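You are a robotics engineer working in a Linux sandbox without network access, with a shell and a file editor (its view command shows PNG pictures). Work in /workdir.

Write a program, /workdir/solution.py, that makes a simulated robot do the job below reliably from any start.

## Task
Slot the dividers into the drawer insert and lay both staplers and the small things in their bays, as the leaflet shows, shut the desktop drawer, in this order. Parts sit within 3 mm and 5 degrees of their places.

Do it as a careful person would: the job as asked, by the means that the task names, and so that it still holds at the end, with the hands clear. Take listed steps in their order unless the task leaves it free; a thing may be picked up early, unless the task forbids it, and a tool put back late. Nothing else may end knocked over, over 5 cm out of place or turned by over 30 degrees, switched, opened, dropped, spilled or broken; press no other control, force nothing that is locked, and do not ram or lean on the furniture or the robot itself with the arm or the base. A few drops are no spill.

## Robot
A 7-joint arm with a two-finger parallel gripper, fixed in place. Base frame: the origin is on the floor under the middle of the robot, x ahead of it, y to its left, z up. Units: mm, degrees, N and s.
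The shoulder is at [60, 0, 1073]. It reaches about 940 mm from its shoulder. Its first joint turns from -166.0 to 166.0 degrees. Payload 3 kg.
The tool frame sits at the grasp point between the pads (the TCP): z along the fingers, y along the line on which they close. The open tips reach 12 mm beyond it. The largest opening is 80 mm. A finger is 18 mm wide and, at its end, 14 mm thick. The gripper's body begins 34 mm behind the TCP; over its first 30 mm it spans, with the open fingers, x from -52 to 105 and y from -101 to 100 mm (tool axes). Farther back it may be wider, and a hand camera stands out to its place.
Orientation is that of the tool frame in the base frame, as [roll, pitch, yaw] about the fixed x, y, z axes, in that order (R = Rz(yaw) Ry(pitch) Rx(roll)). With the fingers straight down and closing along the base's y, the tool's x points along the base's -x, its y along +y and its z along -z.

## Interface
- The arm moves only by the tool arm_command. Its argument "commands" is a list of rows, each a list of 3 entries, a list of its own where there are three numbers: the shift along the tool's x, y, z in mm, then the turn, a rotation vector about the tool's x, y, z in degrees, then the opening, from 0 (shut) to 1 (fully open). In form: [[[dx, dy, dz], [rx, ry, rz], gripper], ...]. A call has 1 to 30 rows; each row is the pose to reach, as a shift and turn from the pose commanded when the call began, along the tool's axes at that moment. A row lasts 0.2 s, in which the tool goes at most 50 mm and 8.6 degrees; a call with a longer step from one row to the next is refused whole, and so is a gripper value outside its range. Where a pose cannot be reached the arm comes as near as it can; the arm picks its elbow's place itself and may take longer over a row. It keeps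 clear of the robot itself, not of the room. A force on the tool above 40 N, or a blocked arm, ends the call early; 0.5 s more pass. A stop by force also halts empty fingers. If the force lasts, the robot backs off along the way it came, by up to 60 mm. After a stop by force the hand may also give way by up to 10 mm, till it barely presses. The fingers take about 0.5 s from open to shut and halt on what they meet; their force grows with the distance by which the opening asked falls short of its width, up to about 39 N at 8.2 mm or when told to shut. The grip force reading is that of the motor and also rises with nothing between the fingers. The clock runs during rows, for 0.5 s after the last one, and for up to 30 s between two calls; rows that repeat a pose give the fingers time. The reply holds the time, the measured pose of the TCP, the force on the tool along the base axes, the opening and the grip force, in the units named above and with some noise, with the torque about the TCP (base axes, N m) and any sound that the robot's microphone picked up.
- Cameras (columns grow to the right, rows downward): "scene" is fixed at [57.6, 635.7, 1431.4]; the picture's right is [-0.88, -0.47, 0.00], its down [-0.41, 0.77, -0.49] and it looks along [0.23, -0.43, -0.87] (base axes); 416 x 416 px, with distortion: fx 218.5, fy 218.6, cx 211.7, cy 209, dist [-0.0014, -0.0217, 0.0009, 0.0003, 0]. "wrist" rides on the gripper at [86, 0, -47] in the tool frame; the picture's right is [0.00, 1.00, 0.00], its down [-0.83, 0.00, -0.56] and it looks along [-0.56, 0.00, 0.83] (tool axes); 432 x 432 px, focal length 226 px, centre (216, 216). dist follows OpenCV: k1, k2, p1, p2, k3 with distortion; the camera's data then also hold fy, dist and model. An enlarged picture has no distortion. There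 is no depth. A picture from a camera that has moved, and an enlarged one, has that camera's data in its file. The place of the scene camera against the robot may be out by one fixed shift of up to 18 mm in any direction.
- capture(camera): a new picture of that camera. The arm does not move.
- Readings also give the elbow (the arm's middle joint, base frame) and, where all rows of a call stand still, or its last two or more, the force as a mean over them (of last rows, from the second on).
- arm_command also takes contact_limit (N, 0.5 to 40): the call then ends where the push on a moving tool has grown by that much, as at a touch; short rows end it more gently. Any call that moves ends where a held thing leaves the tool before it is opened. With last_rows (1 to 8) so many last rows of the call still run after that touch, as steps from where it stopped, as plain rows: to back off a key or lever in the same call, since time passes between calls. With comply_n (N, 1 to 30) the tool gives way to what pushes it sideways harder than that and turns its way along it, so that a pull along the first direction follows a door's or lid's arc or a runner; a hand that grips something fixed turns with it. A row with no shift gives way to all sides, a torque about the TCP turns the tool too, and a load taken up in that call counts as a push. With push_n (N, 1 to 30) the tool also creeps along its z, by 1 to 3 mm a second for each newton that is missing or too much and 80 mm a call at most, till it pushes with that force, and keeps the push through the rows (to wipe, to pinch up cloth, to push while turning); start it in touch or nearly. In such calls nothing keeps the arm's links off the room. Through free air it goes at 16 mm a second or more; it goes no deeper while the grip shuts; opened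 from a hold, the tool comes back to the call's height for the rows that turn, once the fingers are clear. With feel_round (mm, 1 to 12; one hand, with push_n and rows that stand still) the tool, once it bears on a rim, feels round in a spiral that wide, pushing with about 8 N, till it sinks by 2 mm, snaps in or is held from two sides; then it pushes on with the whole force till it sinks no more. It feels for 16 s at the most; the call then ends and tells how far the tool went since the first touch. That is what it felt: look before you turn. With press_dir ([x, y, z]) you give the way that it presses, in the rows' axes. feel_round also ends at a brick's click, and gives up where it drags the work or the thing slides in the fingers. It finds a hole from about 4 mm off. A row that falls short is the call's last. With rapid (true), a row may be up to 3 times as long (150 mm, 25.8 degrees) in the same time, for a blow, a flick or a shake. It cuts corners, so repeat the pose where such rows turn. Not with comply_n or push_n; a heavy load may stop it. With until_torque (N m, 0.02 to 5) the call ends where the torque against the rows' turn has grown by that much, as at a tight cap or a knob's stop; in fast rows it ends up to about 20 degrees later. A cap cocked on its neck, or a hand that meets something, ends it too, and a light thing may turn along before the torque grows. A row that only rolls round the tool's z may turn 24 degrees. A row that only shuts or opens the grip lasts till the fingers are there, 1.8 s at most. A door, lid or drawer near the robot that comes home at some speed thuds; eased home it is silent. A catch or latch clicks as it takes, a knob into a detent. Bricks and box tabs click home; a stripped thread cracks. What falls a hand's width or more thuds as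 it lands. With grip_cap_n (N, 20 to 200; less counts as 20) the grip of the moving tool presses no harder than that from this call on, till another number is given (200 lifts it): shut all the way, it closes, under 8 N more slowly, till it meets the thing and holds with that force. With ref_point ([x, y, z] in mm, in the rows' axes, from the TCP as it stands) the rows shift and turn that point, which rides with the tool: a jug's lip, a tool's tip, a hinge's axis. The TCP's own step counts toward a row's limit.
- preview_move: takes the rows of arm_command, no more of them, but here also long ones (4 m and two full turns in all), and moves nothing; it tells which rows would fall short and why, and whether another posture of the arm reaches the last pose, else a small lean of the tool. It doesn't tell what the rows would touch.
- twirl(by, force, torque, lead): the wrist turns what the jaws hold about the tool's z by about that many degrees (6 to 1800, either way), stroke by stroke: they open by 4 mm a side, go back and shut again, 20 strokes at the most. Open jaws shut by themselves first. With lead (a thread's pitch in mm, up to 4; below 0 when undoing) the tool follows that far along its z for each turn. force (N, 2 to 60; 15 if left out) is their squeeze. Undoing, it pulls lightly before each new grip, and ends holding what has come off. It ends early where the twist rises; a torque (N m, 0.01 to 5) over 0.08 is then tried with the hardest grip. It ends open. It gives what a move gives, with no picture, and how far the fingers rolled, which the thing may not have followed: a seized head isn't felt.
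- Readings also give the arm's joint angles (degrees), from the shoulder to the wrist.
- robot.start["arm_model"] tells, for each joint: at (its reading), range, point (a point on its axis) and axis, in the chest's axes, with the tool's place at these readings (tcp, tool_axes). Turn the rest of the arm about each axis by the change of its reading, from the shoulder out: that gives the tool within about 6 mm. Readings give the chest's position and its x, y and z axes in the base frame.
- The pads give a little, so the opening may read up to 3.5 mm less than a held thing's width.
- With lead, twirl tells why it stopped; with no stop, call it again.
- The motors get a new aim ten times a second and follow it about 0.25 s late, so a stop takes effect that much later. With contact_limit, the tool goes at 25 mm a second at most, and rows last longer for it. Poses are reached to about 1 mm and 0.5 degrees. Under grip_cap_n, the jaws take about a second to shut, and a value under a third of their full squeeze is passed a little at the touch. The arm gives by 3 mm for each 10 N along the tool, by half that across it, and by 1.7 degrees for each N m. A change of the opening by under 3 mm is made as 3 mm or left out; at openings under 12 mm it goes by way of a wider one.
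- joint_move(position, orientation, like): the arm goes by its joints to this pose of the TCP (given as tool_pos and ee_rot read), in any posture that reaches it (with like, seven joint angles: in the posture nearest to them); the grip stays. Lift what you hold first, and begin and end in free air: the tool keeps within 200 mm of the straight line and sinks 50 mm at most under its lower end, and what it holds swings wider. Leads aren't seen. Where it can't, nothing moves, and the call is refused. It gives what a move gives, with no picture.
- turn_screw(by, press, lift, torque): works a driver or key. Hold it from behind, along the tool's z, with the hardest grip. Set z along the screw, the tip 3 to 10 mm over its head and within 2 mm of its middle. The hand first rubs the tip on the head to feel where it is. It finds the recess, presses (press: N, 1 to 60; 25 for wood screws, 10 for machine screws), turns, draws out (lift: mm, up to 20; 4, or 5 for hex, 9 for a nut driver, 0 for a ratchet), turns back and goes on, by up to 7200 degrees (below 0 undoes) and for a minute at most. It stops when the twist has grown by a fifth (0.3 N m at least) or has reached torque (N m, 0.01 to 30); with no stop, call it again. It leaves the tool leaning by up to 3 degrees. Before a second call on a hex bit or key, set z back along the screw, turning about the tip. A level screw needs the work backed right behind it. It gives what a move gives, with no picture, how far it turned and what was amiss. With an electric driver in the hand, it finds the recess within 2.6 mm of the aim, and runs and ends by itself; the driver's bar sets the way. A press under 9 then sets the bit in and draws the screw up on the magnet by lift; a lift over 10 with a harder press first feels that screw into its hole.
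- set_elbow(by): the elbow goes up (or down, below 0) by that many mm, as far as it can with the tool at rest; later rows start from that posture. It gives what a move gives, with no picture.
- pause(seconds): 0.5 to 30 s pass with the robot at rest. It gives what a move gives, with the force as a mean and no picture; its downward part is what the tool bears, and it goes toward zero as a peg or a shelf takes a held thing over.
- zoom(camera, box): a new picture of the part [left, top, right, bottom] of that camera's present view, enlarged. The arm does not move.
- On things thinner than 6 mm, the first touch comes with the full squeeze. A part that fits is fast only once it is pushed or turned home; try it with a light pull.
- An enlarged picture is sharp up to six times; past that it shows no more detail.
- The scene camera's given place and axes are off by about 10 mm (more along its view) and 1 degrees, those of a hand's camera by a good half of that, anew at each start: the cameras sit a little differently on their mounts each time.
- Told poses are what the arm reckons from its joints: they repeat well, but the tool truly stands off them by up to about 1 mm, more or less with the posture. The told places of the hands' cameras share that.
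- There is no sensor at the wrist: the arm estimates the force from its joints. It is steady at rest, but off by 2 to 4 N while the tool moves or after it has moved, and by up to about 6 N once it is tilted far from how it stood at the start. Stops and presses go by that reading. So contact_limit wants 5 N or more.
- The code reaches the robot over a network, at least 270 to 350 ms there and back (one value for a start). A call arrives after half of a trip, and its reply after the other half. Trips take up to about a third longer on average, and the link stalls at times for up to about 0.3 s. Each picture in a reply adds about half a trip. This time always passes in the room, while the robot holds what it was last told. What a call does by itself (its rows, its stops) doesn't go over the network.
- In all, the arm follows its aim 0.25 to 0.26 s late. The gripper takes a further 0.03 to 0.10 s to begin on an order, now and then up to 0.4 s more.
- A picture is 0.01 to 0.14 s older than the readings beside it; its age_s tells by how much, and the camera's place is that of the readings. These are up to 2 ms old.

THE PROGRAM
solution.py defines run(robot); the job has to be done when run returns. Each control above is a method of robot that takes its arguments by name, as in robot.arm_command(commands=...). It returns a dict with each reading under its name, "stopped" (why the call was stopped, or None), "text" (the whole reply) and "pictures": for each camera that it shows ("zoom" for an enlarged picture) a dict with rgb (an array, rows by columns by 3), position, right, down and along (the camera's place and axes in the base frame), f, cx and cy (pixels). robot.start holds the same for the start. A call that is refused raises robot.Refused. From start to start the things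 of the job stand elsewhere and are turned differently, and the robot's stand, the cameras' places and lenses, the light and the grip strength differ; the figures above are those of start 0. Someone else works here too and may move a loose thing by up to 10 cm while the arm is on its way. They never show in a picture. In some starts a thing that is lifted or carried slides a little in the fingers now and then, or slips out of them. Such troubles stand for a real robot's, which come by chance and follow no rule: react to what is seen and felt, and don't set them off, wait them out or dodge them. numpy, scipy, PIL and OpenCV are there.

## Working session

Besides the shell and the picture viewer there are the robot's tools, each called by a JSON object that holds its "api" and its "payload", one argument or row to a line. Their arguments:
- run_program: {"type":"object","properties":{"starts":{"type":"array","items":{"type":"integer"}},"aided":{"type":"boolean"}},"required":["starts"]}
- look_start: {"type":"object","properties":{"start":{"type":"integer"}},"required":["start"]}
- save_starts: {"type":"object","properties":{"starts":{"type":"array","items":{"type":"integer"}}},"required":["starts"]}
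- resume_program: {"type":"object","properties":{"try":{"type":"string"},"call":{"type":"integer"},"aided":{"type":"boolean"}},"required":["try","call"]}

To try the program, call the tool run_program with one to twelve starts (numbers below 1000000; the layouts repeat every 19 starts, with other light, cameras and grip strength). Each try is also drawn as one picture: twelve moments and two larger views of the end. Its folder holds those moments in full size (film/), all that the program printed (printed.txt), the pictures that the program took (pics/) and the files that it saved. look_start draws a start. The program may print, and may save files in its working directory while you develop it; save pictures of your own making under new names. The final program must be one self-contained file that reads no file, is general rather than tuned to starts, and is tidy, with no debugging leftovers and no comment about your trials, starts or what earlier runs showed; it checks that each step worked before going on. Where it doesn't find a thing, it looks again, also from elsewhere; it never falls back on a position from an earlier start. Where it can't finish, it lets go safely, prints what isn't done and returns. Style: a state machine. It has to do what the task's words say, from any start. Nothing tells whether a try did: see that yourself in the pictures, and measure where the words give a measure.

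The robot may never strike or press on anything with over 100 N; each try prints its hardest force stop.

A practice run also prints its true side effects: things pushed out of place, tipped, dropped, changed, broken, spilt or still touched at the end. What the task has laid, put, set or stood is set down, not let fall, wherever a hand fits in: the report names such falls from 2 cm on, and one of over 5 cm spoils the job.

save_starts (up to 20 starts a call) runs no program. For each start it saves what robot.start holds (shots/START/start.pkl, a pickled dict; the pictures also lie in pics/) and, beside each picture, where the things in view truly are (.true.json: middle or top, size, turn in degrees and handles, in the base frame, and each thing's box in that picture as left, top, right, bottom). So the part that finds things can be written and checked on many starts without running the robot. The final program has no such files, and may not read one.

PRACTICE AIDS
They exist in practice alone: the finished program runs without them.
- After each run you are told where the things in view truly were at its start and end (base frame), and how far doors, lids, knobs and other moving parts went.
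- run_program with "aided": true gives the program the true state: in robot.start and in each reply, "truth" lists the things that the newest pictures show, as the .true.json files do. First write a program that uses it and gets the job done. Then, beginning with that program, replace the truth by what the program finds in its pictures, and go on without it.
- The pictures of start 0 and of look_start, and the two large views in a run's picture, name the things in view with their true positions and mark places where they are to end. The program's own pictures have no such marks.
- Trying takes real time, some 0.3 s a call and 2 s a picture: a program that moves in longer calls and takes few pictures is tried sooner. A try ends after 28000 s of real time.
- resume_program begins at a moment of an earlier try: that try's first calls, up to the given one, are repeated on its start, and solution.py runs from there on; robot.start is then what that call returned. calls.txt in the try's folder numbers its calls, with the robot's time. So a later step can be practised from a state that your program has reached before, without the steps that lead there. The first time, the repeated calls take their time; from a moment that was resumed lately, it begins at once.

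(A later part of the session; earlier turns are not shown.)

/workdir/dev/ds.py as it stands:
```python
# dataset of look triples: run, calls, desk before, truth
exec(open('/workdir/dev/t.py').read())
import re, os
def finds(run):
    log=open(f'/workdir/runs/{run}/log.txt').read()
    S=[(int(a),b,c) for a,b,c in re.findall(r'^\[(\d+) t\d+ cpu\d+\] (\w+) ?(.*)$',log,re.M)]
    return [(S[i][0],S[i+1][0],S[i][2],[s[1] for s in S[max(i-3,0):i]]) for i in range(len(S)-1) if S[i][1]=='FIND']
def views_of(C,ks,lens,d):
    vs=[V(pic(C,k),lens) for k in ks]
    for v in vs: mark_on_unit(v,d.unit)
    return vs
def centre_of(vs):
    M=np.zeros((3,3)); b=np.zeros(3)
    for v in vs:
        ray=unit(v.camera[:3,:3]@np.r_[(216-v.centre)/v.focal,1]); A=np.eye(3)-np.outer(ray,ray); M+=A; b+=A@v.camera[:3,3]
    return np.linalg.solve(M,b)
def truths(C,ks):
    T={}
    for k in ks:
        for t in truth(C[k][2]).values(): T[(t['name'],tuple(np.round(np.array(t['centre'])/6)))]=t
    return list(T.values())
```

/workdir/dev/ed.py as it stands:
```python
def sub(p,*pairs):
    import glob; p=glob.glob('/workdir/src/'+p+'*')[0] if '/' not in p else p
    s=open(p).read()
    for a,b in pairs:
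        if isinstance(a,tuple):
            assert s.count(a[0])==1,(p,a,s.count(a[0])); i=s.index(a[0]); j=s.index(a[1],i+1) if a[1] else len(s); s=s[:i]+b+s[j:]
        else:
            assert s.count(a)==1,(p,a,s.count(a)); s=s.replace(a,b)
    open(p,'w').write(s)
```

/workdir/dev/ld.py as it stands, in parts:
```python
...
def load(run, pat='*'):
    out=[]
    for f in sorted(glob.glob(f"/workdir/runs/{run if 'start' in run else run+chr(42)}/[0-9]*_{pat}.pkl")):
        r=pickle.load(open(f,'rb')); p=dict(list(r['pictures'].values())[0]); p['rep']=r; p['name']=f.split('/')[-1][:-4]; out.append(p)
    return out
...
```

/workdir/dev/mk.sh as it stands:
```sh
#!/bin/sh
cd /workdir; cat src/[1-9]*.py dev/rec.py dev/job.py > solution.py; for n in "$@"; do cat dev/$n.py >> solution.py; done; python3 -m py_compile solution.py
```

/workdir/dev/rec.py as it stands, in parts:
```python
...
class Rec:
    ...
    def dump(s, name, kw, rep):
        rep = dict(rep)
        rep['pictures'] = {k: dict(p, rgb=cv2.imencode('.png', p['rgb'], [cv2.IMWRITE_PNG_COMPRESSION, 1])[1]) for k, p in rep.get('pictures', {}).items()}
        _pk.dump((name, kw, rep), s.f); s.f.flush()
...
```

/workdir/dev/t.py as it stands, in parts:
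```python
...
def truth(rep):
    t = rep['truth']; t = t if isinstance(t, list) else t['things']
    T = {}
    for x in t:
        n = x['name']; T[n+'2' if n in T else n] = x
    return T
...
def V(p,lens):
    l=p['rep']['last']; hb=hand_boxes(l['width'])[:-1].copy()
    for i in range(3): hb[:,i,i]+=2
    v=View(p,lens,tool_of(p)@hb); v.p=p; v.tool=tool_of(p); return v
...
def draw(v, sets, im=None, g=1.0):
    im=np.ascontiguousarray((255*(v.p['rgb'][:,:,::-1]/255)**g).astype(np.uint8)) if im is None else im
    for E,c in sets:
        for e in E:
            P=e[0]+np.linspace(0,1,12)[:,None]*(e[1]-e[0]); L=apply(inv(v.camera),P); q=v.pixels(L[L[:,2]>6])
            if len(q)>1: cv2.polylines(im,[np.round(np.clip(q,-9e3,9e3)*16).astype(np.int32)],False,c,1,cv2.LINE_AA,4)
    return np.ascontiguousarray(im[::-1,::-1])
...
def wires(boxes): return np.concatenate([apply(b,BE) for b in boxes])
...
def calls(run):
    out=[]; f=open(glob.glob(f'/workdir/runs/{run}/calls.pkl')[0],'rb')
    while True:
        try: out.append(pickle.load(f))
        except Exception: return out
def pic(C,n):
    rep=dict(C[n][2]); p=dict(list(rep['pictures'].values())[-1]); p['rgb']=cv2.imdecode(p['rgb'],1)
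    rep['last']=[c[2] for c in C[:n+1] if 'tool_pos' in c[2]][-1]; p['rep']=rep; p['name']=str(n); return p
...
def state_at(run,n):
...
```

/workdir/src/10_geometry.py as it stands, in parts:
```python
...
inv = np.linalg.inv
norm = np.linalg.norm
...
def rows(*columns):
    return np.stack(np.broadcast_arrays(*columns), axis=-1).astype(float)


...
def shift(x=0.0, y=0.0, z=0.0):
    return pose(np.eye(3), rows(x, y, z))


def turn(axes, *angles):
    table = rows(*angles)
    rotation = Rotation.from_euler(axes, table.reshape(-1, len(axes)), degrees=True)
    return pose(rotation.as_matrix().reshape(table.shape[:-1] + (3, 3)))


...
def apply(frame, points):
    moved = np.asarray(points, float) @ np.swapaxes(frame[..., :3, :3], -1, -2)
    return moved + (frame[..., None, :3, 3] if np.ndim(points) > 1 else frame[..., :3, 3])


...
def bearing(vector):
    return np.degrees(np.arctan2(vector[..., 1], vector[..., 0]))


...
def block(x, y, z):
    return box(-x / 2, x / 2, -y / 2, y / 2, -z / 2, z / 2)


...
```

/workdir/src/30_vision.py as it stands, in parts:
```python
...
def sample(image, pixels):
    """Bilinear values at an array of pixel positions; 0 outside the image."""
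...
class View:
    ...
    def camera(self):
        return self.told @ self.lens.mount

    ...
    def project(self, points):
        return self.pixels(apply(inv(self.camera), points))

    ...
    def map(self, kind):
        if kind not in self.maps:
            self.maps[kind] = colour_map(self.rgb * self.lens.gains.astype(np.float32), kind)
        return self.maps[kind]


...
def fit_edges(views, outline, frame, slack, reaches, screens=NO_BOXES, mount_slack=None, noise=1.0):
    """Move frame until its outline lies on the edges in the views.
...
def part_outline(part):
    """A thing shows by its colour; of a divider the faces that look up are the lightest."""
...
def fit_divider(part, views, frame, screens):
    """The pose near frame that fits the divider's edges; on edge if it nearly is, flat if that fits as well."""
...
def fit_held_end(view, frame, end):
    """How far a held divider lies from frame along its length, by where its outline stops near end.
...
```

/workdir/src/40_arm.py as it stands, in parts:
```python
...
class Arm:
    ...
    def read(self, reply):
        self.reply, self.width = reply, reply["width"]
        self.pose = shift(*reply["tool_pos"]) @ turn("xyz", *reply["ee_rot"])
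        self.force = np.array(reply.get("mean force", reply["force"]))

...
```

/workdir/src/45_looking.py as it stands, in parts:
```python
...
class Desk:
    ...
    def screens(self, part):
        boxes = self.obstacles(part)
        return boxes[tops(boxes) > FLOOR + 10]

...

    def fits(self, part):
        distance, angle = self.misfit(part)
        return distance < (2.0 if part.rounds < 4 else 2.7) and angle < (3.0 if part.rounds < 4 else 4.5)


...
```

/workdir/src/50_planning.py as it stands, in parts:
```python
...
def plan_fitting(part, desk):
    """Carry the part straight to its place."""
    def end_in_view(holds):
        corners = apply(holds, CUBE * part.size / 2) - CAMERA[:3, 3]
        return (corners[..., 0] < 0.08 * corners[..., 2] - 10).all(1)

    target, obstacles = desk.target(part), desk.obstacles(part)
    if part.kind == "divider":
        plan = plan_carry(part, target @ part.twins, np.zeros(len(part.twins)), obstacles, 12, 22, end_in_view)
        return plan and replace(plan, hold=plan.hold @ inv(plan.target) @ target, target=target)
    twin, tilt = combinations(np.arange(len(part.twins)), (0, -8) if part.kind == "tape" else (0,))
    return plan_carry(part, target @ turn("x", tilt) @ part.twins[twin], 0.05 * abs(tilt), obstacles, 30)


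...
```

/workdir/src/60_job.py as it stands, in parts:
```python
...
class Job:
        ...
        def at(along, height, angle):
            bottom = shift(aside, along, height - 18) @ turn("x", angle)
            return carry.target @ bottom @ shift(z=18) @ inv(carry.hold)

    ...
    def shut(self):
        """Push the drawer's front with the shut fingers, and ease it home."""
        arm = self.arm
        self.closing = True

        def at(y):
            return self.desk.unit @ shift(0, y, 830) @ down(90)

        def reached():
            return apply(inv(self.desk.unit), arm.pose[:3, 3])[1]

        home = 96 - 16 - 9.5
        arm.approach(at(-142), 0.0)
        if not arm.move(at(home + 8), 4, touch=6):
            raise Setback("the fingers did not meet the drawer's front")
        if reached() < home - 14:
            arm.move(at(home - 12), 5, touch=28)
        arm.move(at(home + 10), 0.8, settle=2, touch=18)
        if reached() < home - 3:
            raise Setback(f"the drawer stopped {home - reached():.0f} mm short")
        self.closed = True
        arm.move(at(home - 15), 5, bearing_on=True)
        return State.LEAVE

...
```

```bash
cd /workdir && cat > tmp/e.py <<'E'
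exec(open('dev/ed.py').read())
sub('45',('''        if part.kind == "divider":
            fit = fit_divider(part, views, frame, desk.screens(part))
''','''        if part.kind == "divider" and part.placed:
            fit = fit_edges(views, part_outline(part), frame, (4, 0, 4, 2, 0, 2), (7, 4, 2, 1.5), desk.screens(part))
            return fit.pose if fit.support > 0.65 else None
        if part.kind == "divider":
            fit = fit_divider(part, views, frame, desk.screens(part))
'''),
('''        return distance < (2.0 if part.rounds < 4 else 2.7) and angle < (3.0 if part.rounds < 4 else 4.5)''',
'''        return distance < min(1.6 + 0.2 * part.rounds, 2.7) and angle < min(2.6 + 0.3 * part.rounds, 4.5)'''),
('''    def fits(self, part):
''','''    def fits(self, part):
        """Whether the part is in its place; the more rounds it has taken, the less margin is asked for."""
'''))
sub('60',('at(home + 10), 0.8,','at(home + 10), 0.4,'))
E
python3 tmp/e.py; cat > dev/things.py <<'E'

_inj.update(kinds=('stapler', 'tape', 'remover', 'refill'), rows=30)
E
dev/mk.sh drop things && echo ok
```

```text
ok
```

{"api": "run_program", "payload": {
  "starts": [48,49,50,51,52,53,54,56,45,46],
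  "aided": true
}}

```text
start 48: the program ran to its end; ended at 1361 s after 655 calls; force stops 0; side effects: none; picture: runs/025_start48/film.png
truly, at the start (base frame, mm): plain divider middle [161.0, 672.0, 766.0], turned -48.0 degrees; plain divider middle [209.0, 619.0, 766.0], turned -48.0 degrees; notched divider middle [233.0, 592.0, 766.0], turned -48.0 degrees; short divider middle [186.0, 647.0, 766.0], turned -48.0 degrees; red stapler middle [559.0, 283.0, 773.0], turned 135.0 degrees; blue stapler middle [609.0, 232.0, 773.0], turned 135.0 degrees; yellow staple refill middle [632.0, 93.0, 759.0], turned 30.0 degrees; green staple remover middle [688.0, 195.0, 765.0], turned -125.0 degrees; orange tape roll middle [786.0, 156.0, 749.0], turned 4.0 degrees; desktop drawer middle [358.0, 414.0, 777.0], slid to 200.0 (shut 0.0, open 200.0); stationery board middle [615.0, 226.0, 744.0], turned -45.0 degrees; drawer insert middle [394.0, 451.0, 776.0], turned -45.0 degrees; desktop drawer unit middle [541.0, 598.0, 792.0], turned -45.0 degrees
truly, at the end (base frame, mm): plain divider middle [342.0, 500.0, 781.0], turned -45.0 degrees; plain divider middle [392.0, 451.0, 781.0], turned -45.0 degrees; notched divider middle [483.0, 558.0, 862.0], turned 45.0 degrees; short divider middle [186.0, 647.0, 766.0], turned -48.0 degrees; red stapler middle [559.0, 283.0, 773.0], turned 135.0 degrees; blue stapler middle [609.0, 232.0, 773.0], turned 135.0 degrees; yellow staple refill middle [632.0, 93.0, 759.0], turned 30.0 degrees; green staple remover middle [688.0, 195.0, 765.0], turned -125.0 degrees; orange tape roll middle [786.0, 156.0, 749.0], turned 4.0 degrees; desktop drawer middle [358.0, 414.0, 777.0], slid to 200.0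 (shut 0.0, open 200.0); desktop drawer unit middle [541.0, 598.0, 792.0], turned -45.0 degrees; drawer insert middle [393.0, 449.0, 776.0], turned -45.0 degrees; drawer leaflet middle [674.0, 808.0, 873.0], turned -46.0 degrees; divider rack middle [197.0, 632.0, 750.0], turned -48.0 degrees; stationery board middle [615.0, 226.0, 744.0], turned -45.0 degrees
truly, parts that move: desktop drawer slides from 0 (shut) to 200 (open) mm: 200 at the start, 200 to 200 on the way, 200 at the end

start 49: the program ran to its end; ended at 347 s after 167 calls; force stops 0; side effects: divider notched is still touched; picture: runs/025_start49/film.png
truly, at the start (base frame, mm): plain divider middle [288.0, 730.0, 766.0], turned -49.0 degrees; plain divider middle [335.0, 675.0, 766.0], turned -49.0 degrees; notched divider middle [359.0, 648.0, 766.0], turned -49.0 degrees; short divider middle [313.0, 703.0, 766.0], turned -49.0 degrees; red stapler middle [665.0, 318.0, 773.0], turned 135.0 degrees; blue stapler middle [737.0, 305.0, 773.0], turned -54.0 degrees; yellow staple refill middle [728.0, 172.0, 759.0], turned -96.0 degrees; green staple remover middle [816.0, 138.0, 757.0], turned 55.0 degrees; orange tape roll middle [787.0, 244.0, 757.0], turned -11.0 degrees; desktop drawer middle [464.0, 450.0, 777.0], slid to 200.0 (shut 0.0, open 200.0); stationery board middle [721.0, 262.0, 744.0], turned -45.0 degrees
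truly, at the end (base frame, mm): plain divider middle [449.0, 537.0, 781.0], turned -44.0 degrees; plain divider middle [499.0, 488.0, 781.0], turned -44.0 degrees; notched divider middle [599.0, 492.0, 1109.0], turned -34.0 degrees; short divider middle [312.0, 704.0, 766.0], turned -49.0 degrees; red stapler middle [665.0, 318.0, 773.0], turned 135.0 degrees; blue stapler middle [737.0, 305.0, 773.0], turned -54.0 degrees; yellow staple refill middle [728.0, 172.0, 759.0], turned -96.0 degrees; orange tape roll middle [787.0, 244.0, 757.0], turned -11.0 degrees; desktop drawer middle [464.0, 450.0, 777.0], slid to 200.0 (shut 0.0, open 200.0); drawer insert middle [500.0, 486.0, 776.0], turned -45.0 degrees; desktop drawer unit middle [647.0, 633.0, 792.0], turned -45.0 degrees
truly, parts that move: desktop drawer slides from 0 (shut) to 200 (open) mm: 200 at the start, 200 to 200 on the way, 200 at the end

start 50: the program ran to its end; ended at 1289 s after 625 calls; force stops 0; side effects: none; picture: runs/025_start50/film.png
truly, at the start (base frame, mm): plain divider middle [212.0, 732.0, 766.0], turned -52.0 degrees; plain divider middle [257.0, 675.0, 766.0], turned -52.0 degrees; notched divider middle [279.0, 646.0, 766.0], turned -52.0 degrees; short divider middle [236.0, 704.0, 766.0], turned -52.0 degrees; red stapler middle [594.0, 318.0, 773.0], turned 135.0 degrees; blue stapler middle [593.0, 221.0, 773.0], turned -39.0 degrees; yellow staple refill middle [678.0, 176.0, 759.0], turned 47.0 degrees; green staple remover middle [753.0, 276.0, 765.0], turned -70.0 degrees; orange tape roll middle [773.0, 191.0, 754.0], turned -130.0 degrees; desktop drawer middle [393.0, 450.0, 777.0], slid to 200.0 (shut 0.0, open 200.0);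 divider rack middle [246.0, 689.0, 750.0], turned -52.0 degrees; drawer insert middle [429.0, 486.0, 776.0], turned -45.0 degrees
truly, at the end (base frame, mm): plain divider middle [378.0, 537.0, 781.0], turned -45.0 degrees; plain divider middle [514.0, 597.0, 862.0], turned 45.0 degrees; notched divider middle [279.0, 645.0, 766.0], turned -53.0 degrees; short divider middle [237.0, 702.0, 766.0], turned -53.0 degrees; red stapler middle [594.0, 318.0, 773.0], turned 135.0 degrees; blue stapler middle [593.0, 221.0, 773.0], turned -39.0 degrees; yellow staple refill middle [678.0, 176.0, 759.0], turned 47.0 degrees; green staple remover middle [753.0, 276.0, 765.0], turned -70.0 degrees; orange tape roll middle [773.0, 191.0, 754.0], turned -130.0 degrees; desktop drawer middle [393.0, 450.0, 777.0], slid to 200.0 (shut 0.0, open 200.0); desktop drawer unit middle [576.0, 633.0, 792.0], turned -45.0 degrees; drawer insert middle [429.0, 486.0, 776.0], turned -45.0 degrees; drawer leaflet middle [771.0, 785.0, 873.0], turned -42.0 degrees; divider rack middle [247.0, 687.0, 750.0], turned -53.0 degrees; stationery board middle [651.0, 262.0, 744.0], turned -45.0 degrees
truly, parts that move: desktop drawer slides from 0 (shut) to 200 (open) mm: 200 at the start, 200 to 200 on the way, 200 at the end

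start 51: the program ran to its end; ended at 1151 s after 560 calls; force stops 0; side effects: none; picture: runs/025_start51/film.png
truly, at the start (base frame, mm): plain divider middle [199.0, 584.0, 766.0], turned -34.0 degrees; plain divider middle [259.0, 544.0, 766.0], turned -34.0 degrees; notched divider middle [288.0, 524.0, 766.0], turned -34.0 degrees; short divider middle [229.0, 565.0, 766.0], turned -34.0 degrees; red stapler middle [629.0, 212.0, 773.0], turned 135.0 degrees; blue stapler middle [709.0, 188.0, 773.0], turned 152.0 degrees; yellow staple refill middle [680.0, 7.0, 759.0], turned -44.0 degrees; green staple remover middle [739.0, 107.0, 765.0], turned -45.0 degrees; orange tape roll middle [844.0, 93.0, 749.0], turned -174.0 degrees; desktop drawer middle [428.0, 343.0, 777.0], slid to 200.0 (shut 0.0, open 200.0); drawer insert middle [465.0, 380.0, 776.0], turned -45.0 degrees; desktop drawer unit middle [612.0, 527.0, 792.0], turned -45.0 degrees; divider rack middle [244.0, 554.0, 750.0], turned -34.0 degrees
truly, at the end (base frame, mm): plain divider middle [415.0, 432.0, 781.0], turned -45.0 degrees; plain divider middle [539.0, 474.0, 846.0], turned -135.0 degrees; notched divider middle [556.0, 486.0, 862.0], turned -136.0 degrees; short divider middle [229.0, 565.0, 766.0], turned -34.0 degrees; red stapler middle [629.0, 212.0, 773.0], turned 135.0 degrees; blue stapler middle [709.0, 188.0, 773.0], turned 152.0 degrees; yellow staple refill middle [680.0, 7.0, 759.0], turned -44.0 degrees; green staple remover middle [739.0, 107.0, 765.0], turned -45.0 degrees; orange tape roll middle [844.0, 93.0, 749.0], turned -174.0 degrees; desktop drawer middle [428.0, 343.0, 777.0], slid to 200.0 (shut 0.0, open 200.0);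 desktop drawer unit middle [612.0, 527.0, 792.0], turned -45.0 degrees; drawer insert middle [465.0, 380.0, 776.0], turned -45.0 degrees; drawer leaflet middle [779.0, 701.0, 873.0], turned -48.0 degrees; divider rack middle [244.0, 554.0, 750.0], turned -34.0 degrees; stationery board middle [686.0, 156.0, 744.0], turned -45.0 degrees
truly, parts that move: desktop drawer slides from 0 (shut) to 200 (open) mm: 200 at the start, 200 to 200 on the way, 200 at the end

start 52: the program ran to its end; ended at 1345 s after 637 calls; force stops 0; side effects: none; picture: runs/025_start52/film.png
truly, at the start (base frame, mm): plain divider middle [175.0, 700.0, 766.0], turned -54.0 degrees; plain divider middle [217.0, 642.0, 766.0], turned -54.0 degrees; notched divider middle [239.0, 613.0, 766.0], turned -54.0 degrees; short divider middle [197.0, 672.0, 766.0], turned -54.0 degrees; red stapler middle [753.0, 391.0, 773.0], turned 105.0 degrees; blue stapler middle [631.0, 246.0, 773.0], turned -47.0 degrees; yellow staple refill middle [720.0, 211.0, 759.0], turned -15.0 degrees; green staple remover middle [781.0, 179.0, 757.0], turned -45.0 degrees; orange tape roll middle [801.0, 288.0, 757.0], turned -122.0 degrees; desktop drawer middle [428.0, 485.0, 777.0], slid to 200.0 (shut 0.0, open 200.0); drawer insert middle [464.0, 521.0, 776.0], turned -45.0 degrees; stationery board middle [693.0, 300.0, 744.0], turned -45.0 degrees
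truly, at the end (base frame, mm): plain divider middle [413.0, 571.0, 781.0], turned -45.0 degrees; plain divider middle [462.0, 521.0, 781.0], turned -45.0 degrees; notched divider middle [513.0, 470.0, 781.0], turned -45.0 degrees; short divider middle [514.0, 468.0, 781.0], turned -135.0 degrees; red stapler middle [386.0, 595.0, 788.0], turned 135.0 degrees; blue stapler middle [437.0, 545.0, 788.0], turned 134.0 degrees; yellow staple refill middle [454.0, 462.0, 774.0], turned -45.0 degrees; green staple remover middle [551.0, 484.0, 780.0], turned -45.0 degrees; orange tape roll middle [507.0, 410.0, 772.0], turned -83.0 degrees; desktop drawer middle [428.0, 485.0, 777.0], slid to 200.0 (shut 0.0, open 200.0); drawer insert middle [464.0, 520.0, 776.0], turned -45.0 degrees; desktop drawer unit middle [612.0, 668.0, 792.0], turned -45.0 degrees; stationery board middle [693.0, 300.0, 744.0], turned -45.0 degrees
truly, parts that move: desktop drawer slides from 0 (shut) to 200 (open) mm: 200 at the start, 200 to 200 on the way, 200 at the end

start 53: the program ran to its end; ended at 632 s after 294 calls; force stops 0; side effects: none; picture: runs/025_start53/film.png
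truly, at the start (base frame, mm): plain divider middle [218.0, 799.0, 766.0], turned -50.0 degrees; plain divider middle [264.0, 744.0, 766.0], turned -50.0 degrees; notched divider middle [288.0, 716.0, 766.0], turned -50.0 degrees; short divider middle [242.0, 772.0, 766.0], turned -50.0 degrees; red stapler middle [594.0, 389.0, 773.0], turned 135.0 degrees; blue stapler middle [716.0, 471.0, 769.0], turned 46.0 degrees; yellow staple refill middle [593.0, 221.0, 759.0], turned -164.0 degrees; green staple remover middle [658.0, 277.0, 765.0], turned -146.0 degrees; orange tape roll middle [765.0, 345.0, 757.0], turned -45.0 degrees; desktop drawer middle [393.0, 520.0, 777.0], slid to 200.0 (shut 0.0, open 200.0); drawer insert middle [429.0, 556.0, 776.0], turned -45.0 degrees; stationery board middle [651.0, 332.0, 744.0], turned -45.0 degrees; desktop drawer unit middle [576.0, 704.0, 792.0], turned -45.0 degrees
truly, at the end (base frame, mm): plain divider middle [381.0, 608.0, 781.0], turned -45.0 degrees; plain divider middle [430.0, 559.0, 781.0], turned -45.0 degrees; notched divider middle [516.0, 667.0, 862.0], turned 45.0 degrees; short divider middle [242.0, 772.0, 766.0], turned -50.0 degrees; red stapler middle [594.0, 389.0, 773.0], turned 135.0 degrees; blue stapler middle [716.0, 471.0, 769.0], turned 46.0 degrees; yellow staple refill middle [593.0, 221.0, 759.0], turned -164.0 degrees; green staple remover middle [658.0, 277.0, 765.0], turned -146.0 degrees; orange tape roll middle [765.0, 345.0, 757.0], turned -45.0 degrees; desktop drawer middle [393.0, 520.0, 777.0], slid to 200.0 (shut 0.0, open 200.0); desktop drawer unit middle [576.0, 704.0, 792.0], turned -45.0 degrees; drawer insert middle [431.0, 557.0, 776.0], turned -45.0 degrees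; drawer leaflet middle [768.0, 868.0, 873.0], turned -44.0 degrees; divider rack middle [253.0, 758.0, 750.0], turned -50.0 degrees; stationery board middle [651.0, 332.0, 744.0], turned -45.0 degrees
truly, parts that move: desktop drawer slides from 0 (shut) to 200 (open) mm: 200 at the start, 200 to 200 on the way, 200 at the end

start 54: the program ran to its end; ended at 1301 s after 631 calls; force stops 0; side effects: none; picture: runs/025_start54/film.png
truly, at the start (base frame, mm): plain divider middle [184.0, 627.0, 766.0], turned -54.0 degrees; plain divider middle [226.0, 568.0, 766.0], turned -54.0 degrees; notched divider middle [247.0, 539.0, 766.0], turned -54.0 degrees; short divider middle [207.0, 598.0, 766.0], turned -54.0 degrees; red stapler middle [594.0, 247.0, 773.0], turned 135.0 degrees; blue stapler middle [645.0, 197.0, 773.0], turned 135.0 degrees; yellow staple refill middle [608.0, 43.0, 756.0], turned -128.0 degrees; green staple remover middle [746.0, 103.0, 763.0], turned -98.0 degrees; orange tape roll middle [765.0, 204.0, 757.0], turned -45.0 degrees; desktop drawer middle [393.0, 379.0, 777.0], slid to 200.0 (shut 0.0, open 200.0); stationery board middle [651.0, 191.0, 744.0], turned -45.0 degrees
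truly, at the end (base frame, mm): plain divider middle [378.0, 466.0, 781.0], turned -45.0 degrees; plain divider middle [519.0, 523.0, 862.0], turned 45.0 degrees; notched divider middle [247.0, 539.0, 766.0], turned -54.0 degrees; short divider middle [206.0, 598.0, 766.0], turned -54.0 degrees; red stapler middle [594.0, 247.0, 773.0], turned 135.0 degrees; blue stapler middle [645.0, 197.0, 773.0], turned 135.0 degrees; yellow staple refill middle [608.0, 43.0, 756.0], turned -128.0 degrees; green staple remover middle [746.0, 103.0, 763.0], turned -98.0 degrees; orange tape roll middle [765.0, 204.0, 757.0], turned -45.0 degrees; desktop drawer middle [393.0, 379.0, 777.0], slid to 200.0 (shut 0.0, open 200.0); desktop drawer unit middle [576.0, 562.0, 792.0], turned -45.0 degrees; drawer insert middle [428.0, 415.0, 776.0], turned -45.0 degrees; drawer leaflet middle [738.0, 745.0, 873.0], turned -48.0 degrees; divider rack middle [216.0, 583.0, 750.0], turned -54.0 degrees; stationery board middle [651.0, 191.0, 744.0], turned -45.0 degrees
truly, parts that move: desktop drawer slides from 0 (shut) to 200 (open) mm: 200 at the start, 200 to 200 on the way, 200 at the end

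start 56: the program ran to its end; ended at 1313 s after 614 calls; force stops 0; side effects: refill broken; picture: runs/025_start56/film.png
truly, at the start (base frame, mm): plain divider middle [163.0, 617.0, 766.0], turned -51.0 degrees; plain divider middle [208.0, 561.0, 766.0], turned -51.0 degrees; notched divider middle [231.0, 532.0, 766.0], turned -51.0 degrees; short divider middle [187.0, 590.0, 766.0], turned -51.0 degrees; red stapler middle [594.0, 247.0, 773.0], turned 135.0 degrees; blue stapler middle [567.0, 112.0, 773.0], turned -64.0 degrees; yellow staple refill middle [680.0, 209.0, 759.0], turned 46.0 degrees; green staple remover middle [742.0, 59.0, 757.0], turned 146.0 degrees; orange tape roll middle [765.0, 204.0, 757.0], turned -45.0 degrees; desktop drawer middle [393.0, 379.0, 777.0], slid to 200.0 (shut 0.0, open 200.0); drawer insert middle [429.0, 415.0, 776.0], turned -45.0 degrees; stationery board middle [651.0, 191.0, 744.0], turned -45.0 degrees; desktop drawer unit middle [576.0, 562.0, 792.0], turned -45.0 degrees
truly, at the end (base frame, mm): plain divider middle [378.0, 465.0, 781.0], turned -45.0 degrees; plain divider middle [428.0, 415.0, 781.0], turned -45.0 degrees; notched divider middle [478.0, 365.0, 781.0], turned -45.0 degrees; short divider middle [479.0, 363.0, 781.0], turned -135.0 degrees; red stapler middle [352.0, 489.0, 788.0], turned 135.0 degrees; blue stapler middle [402.0, 441.0, 788.0], turned 134.0 degrees; yellow staple refill middle [610.0, 256.0, 759.0], turned 117.0 degrees; green staple remover middle [486.0, 424.0, 780.0], turned -45.0 degrees; orange tape roll middle [470.0, 303.0, 772.0], turned 178.0 degrees; desktop drawer middle [393.0, 379.0, 777.0], slid to 200.0 (shut 0.0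, open 200.0); stationery board middle [651.0, 192.0, 744.0], turned -45.0 degrees; drawer insert middle [429.0, 414.0, 776.0], turned -45.0 degrees; desktop drawer unit middle [576.0, 562.0, 792.0], turned -45.0 degrees
truly, parts that move: desktop drawer slides from 0 (shut) to 200 (open) mm: 200 at the start, 200 to 200 on the way, 200 at the end

start 45: the program ran to its end; ended at 1022 s after 507 calls; force stops 0; side effects: none; picture: runs/025_start45/film.png
truly, at the start (base frame, mm): plain divider middle [154.0, 524.0, 766.0], turned -46.0 degrees; plain divider middle [204.0, 473.0, 766.0], turned -46.0 degrees; notched divider middle [229.0, 447.0, 766.0], turned -46.0 degrees; short divider middle [180.0, 500.0, 766.0], turned -46.0 degrees; red stapler middle [594.0, 177.0, 773.0], turned 135.0 degrees; blue stapler middle [694.0, 238.0, 773.0], turned -132.0 degrees; yellow staple refill middle [629.0, -39.0, 758.0], turned 27.0 degrees; green staple remover middle [746.0, 31.0, 762.0], turned -66.0 degrees; orange tape roll middle [803.0, 97.0, 755.0], turned -88.0 degrees; desktop drawer middle [393.0, 308.0, 777.0], slid to 200.0 (shut 0.0, open 200.0); divider rack middle [191.0, 486.0, 750.0], turned -46.0 degrees; drawer insert middle [429.0, 344.0, 776.0], turned -45.0 degrees; desktop drawer unit middle [576.0, 491.0, 792.0], turned -45.0 degrees
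truly, at the end (base frame, mm): plain divider middle [378.0, 397.0, 781.0], turned -45.0 degrees; plain divider middle [427.0, 348.0, 781.0], turned -45.0 degrees; notched divider middle [478.0, 297.0, 781.0], turned -45.0 degrees; short divider middle [479.0, 296.0, 781.0], turned -136.0 degrees; red stapler middle [351.0, 423.0, 788.0], turned 135.0 degrees; blue stapler middle [427.0, 309.0, 815.0], turned 156.0 degrees; yellow staple refill middle [629.0, -39.0, 758.0], turned 27.0 degrees; green staple remover middle [746.0, 31.0, 762.0], turned -66.0 degrees; orange tape roll middle [469.0, 235.0, 772.0], turned 151.0 degrees; desktop drawer middle [393.0, 308.0, 777.0], slid to 199.8 (shut 0.0, open 200.0); drawer insert middle [428.0, 346.0, 776.0], turned -45.0 degrees; desktop drawer unit middle [576.0, 491.0, 792.0], turned -45.0 degrees; divider rack middle [191.0, 486.0, 750.0], turned -46.0 degrees; stationery board middle [651.0, 120.0, 744.0], turned -45.0 degrees
truly, parts that move: desktop drawer slides from 0 (shut) to 200 (open) mm: 200 at the start, 199.8 to 200 on the way, 199.8 at the end

start 46: the program ran to its end; ended at 1148 s after 525 calls; force stops 0; side effects: refill broken; picture: runs/025_start46/film.png
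truly, at the start (base frame, mm): plain divider middle [245.0, 701.0, 766.0], turned -33.0 degrees; plain divider middle [305.0, 661.0, 766.0], turned -33.0 degrees; notched divider middle [335.0, 642.0, 766.0], turned -33.0 degrees; short divider middle [276.0, 682.0, 766.0], turned -33.0 degrees; red stapler middle [665.0, 318.0, 773.0], turned 135.0 degrees; blue stapler middle [716.0, 267.0, 773.0], turned 135.0 degrees; yellow staple refill middle [663.0, 149.0, 759.0], turned 80.0 degrees; green staple remover middle [860.0, 181.0, 757.0], turned -6.0 degrees; orange tape roll middle [836.0, 275.0, 757.0], turned -45.0 degrees; desktop drawer middle [464.0, 450.0, 777.0], slid to 200.0 (shut 0.0, open 200.0); drawer insert middle [500.0, 486.0, 776.0], turned -45.0 degrees; stationery board middle [721.0, 262.0, 744.0], turned -45.0 degrees
truly, at the end (base frame, mm): plain divider middle [591.0, 677.0, 781.0], turned -45.0 degrees; plain divider middle [640.0, 627.0, 781.0], turned -45.0 degrees; notched divider middle [690.0, 577.0, 781.0], turned 135.0 degrees; short divider middle [692.0, 576.0, 781.0], turned -135.0 degrees; red stapler middle [566.0, 704.0, 788.0], turned 135.0 degrees; blue stapler middle [616.0, 652.0, 788.0], turned 135.0 degrees; yellow staple refill middle [631.0, 569.0, 774.0], turned -46.0 degrees; green staple remover middle [698.0, 636.0, 780.0], turned -45.0 degrees; orange tape roll middle [682.0, 516.0, 772.0], turned 12.0 degrees; desktop drawer middle [605.0, 591.0, 777.0], slid to -0.0 (shut 0.0, open 200.0); desktop drawer unit middle [647.0, 633.0, 792.0], turned -45.0 degrees; drawer insert middle [641.0, 626.0, 776.0], turned -45.0 degrees; divider rack middle [292.0, 670.0, 750.0], turned -34.0 degrees; stationery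 board middle [721.0, 262.0, 744.0], turned -45.0 degrees; drawer leaflet middle [823.0, 804.0, 873.0], turned -45.0 degrees
truly, parts that move: desktop drawer slides from 0 (shut) to 200 (open) mm: 200 at the start, -0 to 200 on the way, -0 at the end
```

```bash
cd /workdir && for r in 48 50 49; do echo == $r; grep -E "carry|fit_held|^[A-Z]+ \(|hold|let go|>>" runs/025_start$r/log.txt | sed 's/  */ /g; s/carry final True//' | cut -c1-120 | head -24; done; grep -E "^[A-Z]+ \(" runs/025_start49/log.txt | cut -c1-200 | uniq -c
```

```text
== 48
  tcp in part [ -0. -11.2 10.3] depth 20.0 open 20.0 w 4.0 lean 15 -> 15 spin -80 -> -56 drop 0
 hold [ -0. -11.1 10.5] w 4.1 F [ 0.1 -2. -0.5]
 hold [ -0. -11.1 10.8] w 4.1 F [-1. -0.5 0.5]
 fit_held_end -16.40000000000059 (0.0s)
 fit_held_end 16.999999999999886 (0.0s)
 fit_held_end -16.60000000000059 (0.0s)
SLOT (first plain divider): the divider's end does not show where it should
 hold [-0. 4.9 10.8] w 4.1 F [ 0.1 -1. -1.2]
 hold [-0. 4.9 11. ] w 4.1 F [-1.9 -1.2 2.4]
 fit_held_end 16.799999999999883 (0.0s)
 fit_held_end -16.40000000000059 (0.0s)
 fit_held_end 16.29999999999987 (0.0s)
SLOT (first plain divider): the divider's end does not show where it should
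 hold [ -0. -11.8 11. ] w 4.1 F [-0.3 -2. -1. ]
 hold [ -0. -11.8 10.5] w 4.1 F [-0.6 -1.3 -1. ]
 fit_held_end -16.200000000000585 (0.0s)
 fit_held_end 16.29999999999987 (0.0s)
 fit_held_end -16.40000000000059 (0.0s)
SLOT (first plain divider): the divider's end does not show where it should
 hold [-0. 4.5 10.5] w 4.1 F [-0.8 -0.7 -0.8]
  tcp in part [ -0. -11.2 10.3] depth 20.0 open 20.0 w 4.0 lean 14 -> 15 spin 44 -> -56 drop 0
 hold [ -0. -11.3 10.3] w 4.1 F [ 0.6 -1.3 -0.9]
 hold [ -0. -11.3 10.4] w 4.1 F [-0.8 -2.4 0. ]
 fit_held_end -16.200000000000585 (0.0s)
== 50
  tcp in part [ -0. -11.2 10.3] depth 20.0 open 20.0 w 4.0 lean 15 -> 15 spin -81 -> -55 drop 0
 hold [ -0. -10.8 10.6] w 4.0 F [-0.7 -0.3 -0.7]
 hold [ -0. -10.8 11. ] w 4.0 F [-1.4 0. -1.3]
 fit_held_end -13.300000000000551 (0.0s)
 fit_held_end 14.39999999999985 (0.0s)
 fit_held_end -13.300000000000551 (0.0s)
SLOT (first plain divider): the divider's end does not show where it should
 hold [-0. 1.4 11. ] w 4.0 F [ 1. -0.3 -0.4]
 hold [-0. 1.4 11.4] w 4.0 F [ 0. -0.7 0.4]
 fit_held_end 13.29999999999984 (0.0s)
 fit_held_end -13.400000000000546 (0.0s)
 fit_held_end 14.099999999999852 (0.0s)
SLOT (first plain divider): the divider's end does not show where it should
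 hold [ -0. -12.6 11.4] w 4.0 F [-0.1 -0.8 -0.2]
 hold [ -0. -12.6 11.6] w 4.0 F [0.1 0.5 1.7]
 fit_held_end -13.300000000000551 (0.0s)
 fit_held_end 13.899999999999835 (0.0s)
 fit_held_end -13.600000000000549 (0.0s)
SLOT (first plain divider): the divider's end does not show where it should
 hold [-0. 0.4 11.6] w 4.0 F [ 0.1 -1.5 0.9]
  tcp in part [ 0. 11.2 10.3] depth 20.0 open 20.0 w 4.0 lean 19 -> 15 spin -140 -> 126 drop 0
 hold [ 0. 11.4 10.4] w 4.0 F [-0.1 0.2 -1.3]
 hold [ 0. 11.4 9.2] w 4.0 F [ 0.2 0.2 -0.1]
 fit_held_end 0.5000000000003695 (0.0s)
== 49
  tcp in part [-0. 11.2 10.3] depth 20.0 open 20.0 w 4.0 lean 15 -> 15 spin 109 -> 131 drop 0
 hold [-0. 11.5 10. ] w 3.9 F [-0.9 -0.6 -0.8]
 hold [-0. 11.5 9.3] w 3.9 F [-0.6 0.1 0.6]
 fit_held_end -0.3999999999996504 (0.0s)
 let go at [-72.2 0.2 781.4] F [-1. -2. 5.2] w 3.9
 hold [-0. 11.9 9.3] w 12.0 F [ 0. -0.1 -0.3]
  tcp in part [-0. 11.2 10.3] depth 20.0 open 20.0 w 4.0 lean 15 -> 15 spin 114 -> 137 drop 0
 hold [-0. 11.3 10.1] w 3.9 F [-0.4 -0.6 0.2]
 hold [-0. 11.3 10. ] w 3.9 F [-0.4 -0.6 0.4]
 fit_held_end -0.09999999999965326 (0.0s)
 let go at [ -1.9 0.9 781. ] F [-0.9 0.6 4.1] w 3.9
 hold [-0. 11.4 10. ] w 12.0 F [-0.6 0.3 -1.1]
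  tcp in part [ -0. -11.2 10.3] depth 20.0 open 20.0 w 4.0 lean 15 -> 15 spin -64 -> -36 drop 0
 hold [ -0. -11.1 10.5] w 3.9 F [-0.6 0.3 -0.8]
 hold [ -0. -11.1 10.9] w 3.9 F [-0.7 0.7 0.7]
 fit_held_end -13.400000000000546 (0.0s)
 >> 126 out of reach, approached as far as the arm can: row 4 (row 4: the arm is stretched; short by 6.0 mm 
SLOT (notched divider): the arm stopped: out of reach
 hold [-0. 2.3 10.9] w 3.9 F [ 1. -0.4 -0.1]
 hold [-0. 2.3 11.1] w 3.9 F [-0.4 0.1 0.7]
 >> 135 out of reach, approached as far as the arm can: row 14 (row 14: the arm is stretched; short by 5.0 m
SLOT (notched divider): the arm stopped: out of reach
 hold [-0. 2.3 11.1] w 3.9 F [-1. -1.6 -0.2]
 hold [-0. 2.3 10.8] w 3.9 F [-0.5 0. 0.7]
      3 SLOT (notched divider): the arm stopped: out of reach
     22 RECOVER (notched divider): the arm stopped: out of reach
      1 LEAVE (notched divider): the arm stopped: out of reach
```

```bash
cd /workdir && cat > tmp/hd.py <<'E'
exec(open('/workdir/dev/ds.py').read())
runs=sorted(os.path.basename(r) for a in ('021','022','024','025') for r in glob.glob(f'/workdir/runs/{a}*')); D=[]
for r in runs:
    C=calls(r); lens,d=state_at(r,30); seen=[]
    for n,c in enumerate(C):
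        if c[0]!='zoom' or not 2<[x[2] for x in C[:n] if 'width' in x[2]][-1]['width']<5: continue
        p=pic(C,n); v=V(p,lens); tool=v.tool
        T=[t for t in truth(p['rep']).values() if 'divider' in t['name'] and t['centre'][2]>870]
        if not T: continue
        t=T[0]; L=142 if 'short' in t['name'] else 185
        c=np.array(t['centre'],float); c-=tool[:3,1]*((c-tool[:3,3])@tool[:3,1])
        F=shift(*c)@turn('z',bearing(tool[:3,1])); cam=apply(inv(F),v.camera[:3,3])
        if cam[1]<0: F=F@turn('z',180); cam=apply(inv(F),v.camera[:3,3])
        key=np.r_[cam,L,F[:3,1]*10]
        if any(norm(key-k)<3 for k in seen): continue
        seen.append(key); del v.p['rep']; D.append((r,n,v,F,L,cam))
pickle.dump(D,open('tmp/hd.pkl','wb')); print(len(D))
S=sorted(D,key=lambda x:x[5][1]-x[4]/2); S=[s for s in S if s[5][1]-s[4]/2>3]; S=S[::len(S)//20][:20]
ims=[]
for r,n,v,F,L,cam in S:
    im=draw(v,[]); x=int(431-v.project(apply(F,(0,L/2,0)))[0]); x=np.clip(x,55,432-55); ims.append(im[:,x-55:x+55]); print(r[1:3]+r[9:],n,L,(cam[1]-L/2).round(),end='; ')
cv2.imwrite('tmp/m.png',cv2.resize(np.hstack(ims),None,fx=.7,fy=.7,interpolation=cv2.INTER_AREA))
E
python3 tmp/hd.py
```

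```text
101
2546 188 142 7.0; 2446 487 142 8.0; 2444 293 142 8.0; 2545 83 185 8.0; 2439 455 142 9.0; 2125 177 142 10.0; 2127 217 142 10.0; 2127 160 142 10.0; 2447 209 142 12.0; 2122 156 142 12.0; 2443 164 142 12.0; 2552 160 142 13.0; 2437 163 142 13.0; 2441 162 142 13.0; 2556 164 142 14.0; 2231 684 142 14.0; 2231 563 142 14.0; 2231 392 142 15.0; 2231 806 142 15.0; 2440 165 142 15.0; 
```

```bash
cd /workdir && cat > tmp/q.py <<'E'
exec(open('/workdir/dev/ds.py').read())
D=pickle.load(open('tmp/hd.pkl','rb')); S=[]
for x in D:
    if x[0].startswith('025') and sum(s[0]==x[0] and s[4]==x[4] for s in S)<(2 if x[0][-2:] in('48','50','49') else 1): S.append(x)
ims=[]
for r,n,v,F,L,cam in S:
    im=draw(v,[(apply(F,[(-9,L/2,18),(-5,L/2,18),(-9,L/2,-18),(-5,L/2,-18)]).reshape(2,2,3),(0,0,255))]); x=int(431-v.project(apply(F,(0,L/2,0)))[0]); x=np.clip(x,55,432-55); ims.append(im[:,x-55:x+55]); print(r[1:3]+r[9:],n,L,(cam[1]-L/2).round(),end='; ')
cv2.imwrite('tmp/m.png',cv2.resize(np.hstack(ims),None,fx=.8,fy=.8,interpolation=cv2.INTER_AREA))
E
python3 tmp/q.py
```

```text
2545 41 185 -6.0; 2545 166 142 21.0; 2546 40 185 -17.0; 2546 188 142 7.0; 2548 40 185 -8.0; 2548 176 185 -9.0; 2549 40 185 -12.0; 2549 125 185 -13.0; 2550 40 185 -11.0; 2550 107 185 -12.0; 2551 40 185 -7.0; 2552 40 185 -11.0; 2552 160 142 13.0; 2553 40 185 -14.0; 2554 40 185 -9.0; 2556 40 185 -8.0; 2556 164 142 14.0; 
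```

View /workdir/tmp/m.png

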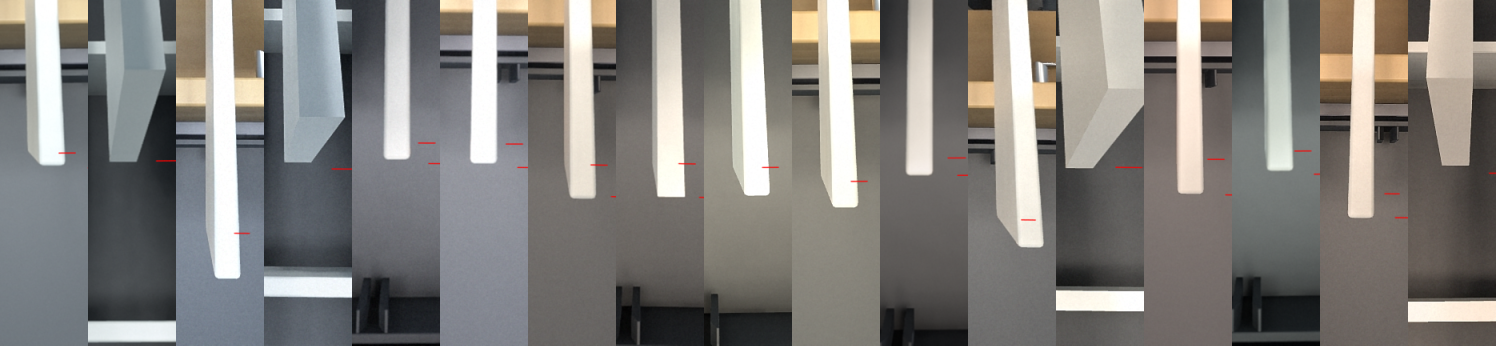

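```bash
cd /workdir && cat > tmp/q.py <<'E'
exec(open('/workdir/dev/ds.py').read())
D=pickle.load(open('tmp/hd.pkl','rb'))
for r,n,v,F,L,cam in D:
    if r in('025_start48',) and n==40:
        print(cam, inv(F)@v.tool)
        for o in (0,-16): print(fit_held_end(v,F@shift(y=o),L/2))
        al=L/2+np.arange(-25,8,1.); h=18*np.sign(al-cam[1]); print(sample(v.map('pale'),v.project(apply(F,rows(0,al,h)))).round(1)); print(v.project(apply(F,rows(0,al,h)))[::4].round().tolist())
        cv2.imwrite('tmp/m.png',draw(v,[(wires([F@block(4,L,36)]),(0,0,255))]))
E
python3 tmp/q.py; grep -E "mount|seen" runs/025_start48/log.txt | head -3
```

```text
[-0.49 84.2  86.37] [[-0.    1.   -0.    0.  ]
 [ 0.97  0.    0.26 11.38]
 [ 0.26 -0.   -0.97 10.6 ]
 [ 0.    0.    0.    1.  ]]
16.700000000000585
15.400000000000574
[2.3 2.3 2.3 2.3 2.4 2.4 2.4 2.4 2.4 2.4 2.4 2.4 2.4 2.5 2.5 2.5 2.5 2.5 2.5 2.5 2.5 2.6 2.6 2.7 2.7 1.4 1.3 1.3 1.3 1.3 1.3 1.2 1.3]
[[222.0, 386.0], [222.0, 366.0], [222.0, 346.0], [223.0, 325.0], [223.0, 303.0], [224.0, 271.0], [225.0, 236.0], [225.0, 199.0], [226.0, 161.0]]
   mount [ 0.5  1.5 -7.8] [ 0.5 -0.7 -0.4] gains [86.7 86.6 86.6] unit [ 0.  -1.3  0. ] yaw -0.1 tilt 0.0
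   seen [-321.5   -7.4  766.2] yaw -3.3 tilt 0.1 | TRUE [-321.4   -7.2  766. ] yaw -3.1 tilt 0 [748.0, 784.0] misfit [250.1   3.3]
   seen [-11.9 138.7 862.4] yaw 90.6 tilt 1.2 | TRUE [-12.8 139.4 862. ] yaw 89.9 tilt 0 [844.0, 880.0] misfit [171.8  89.4]
```

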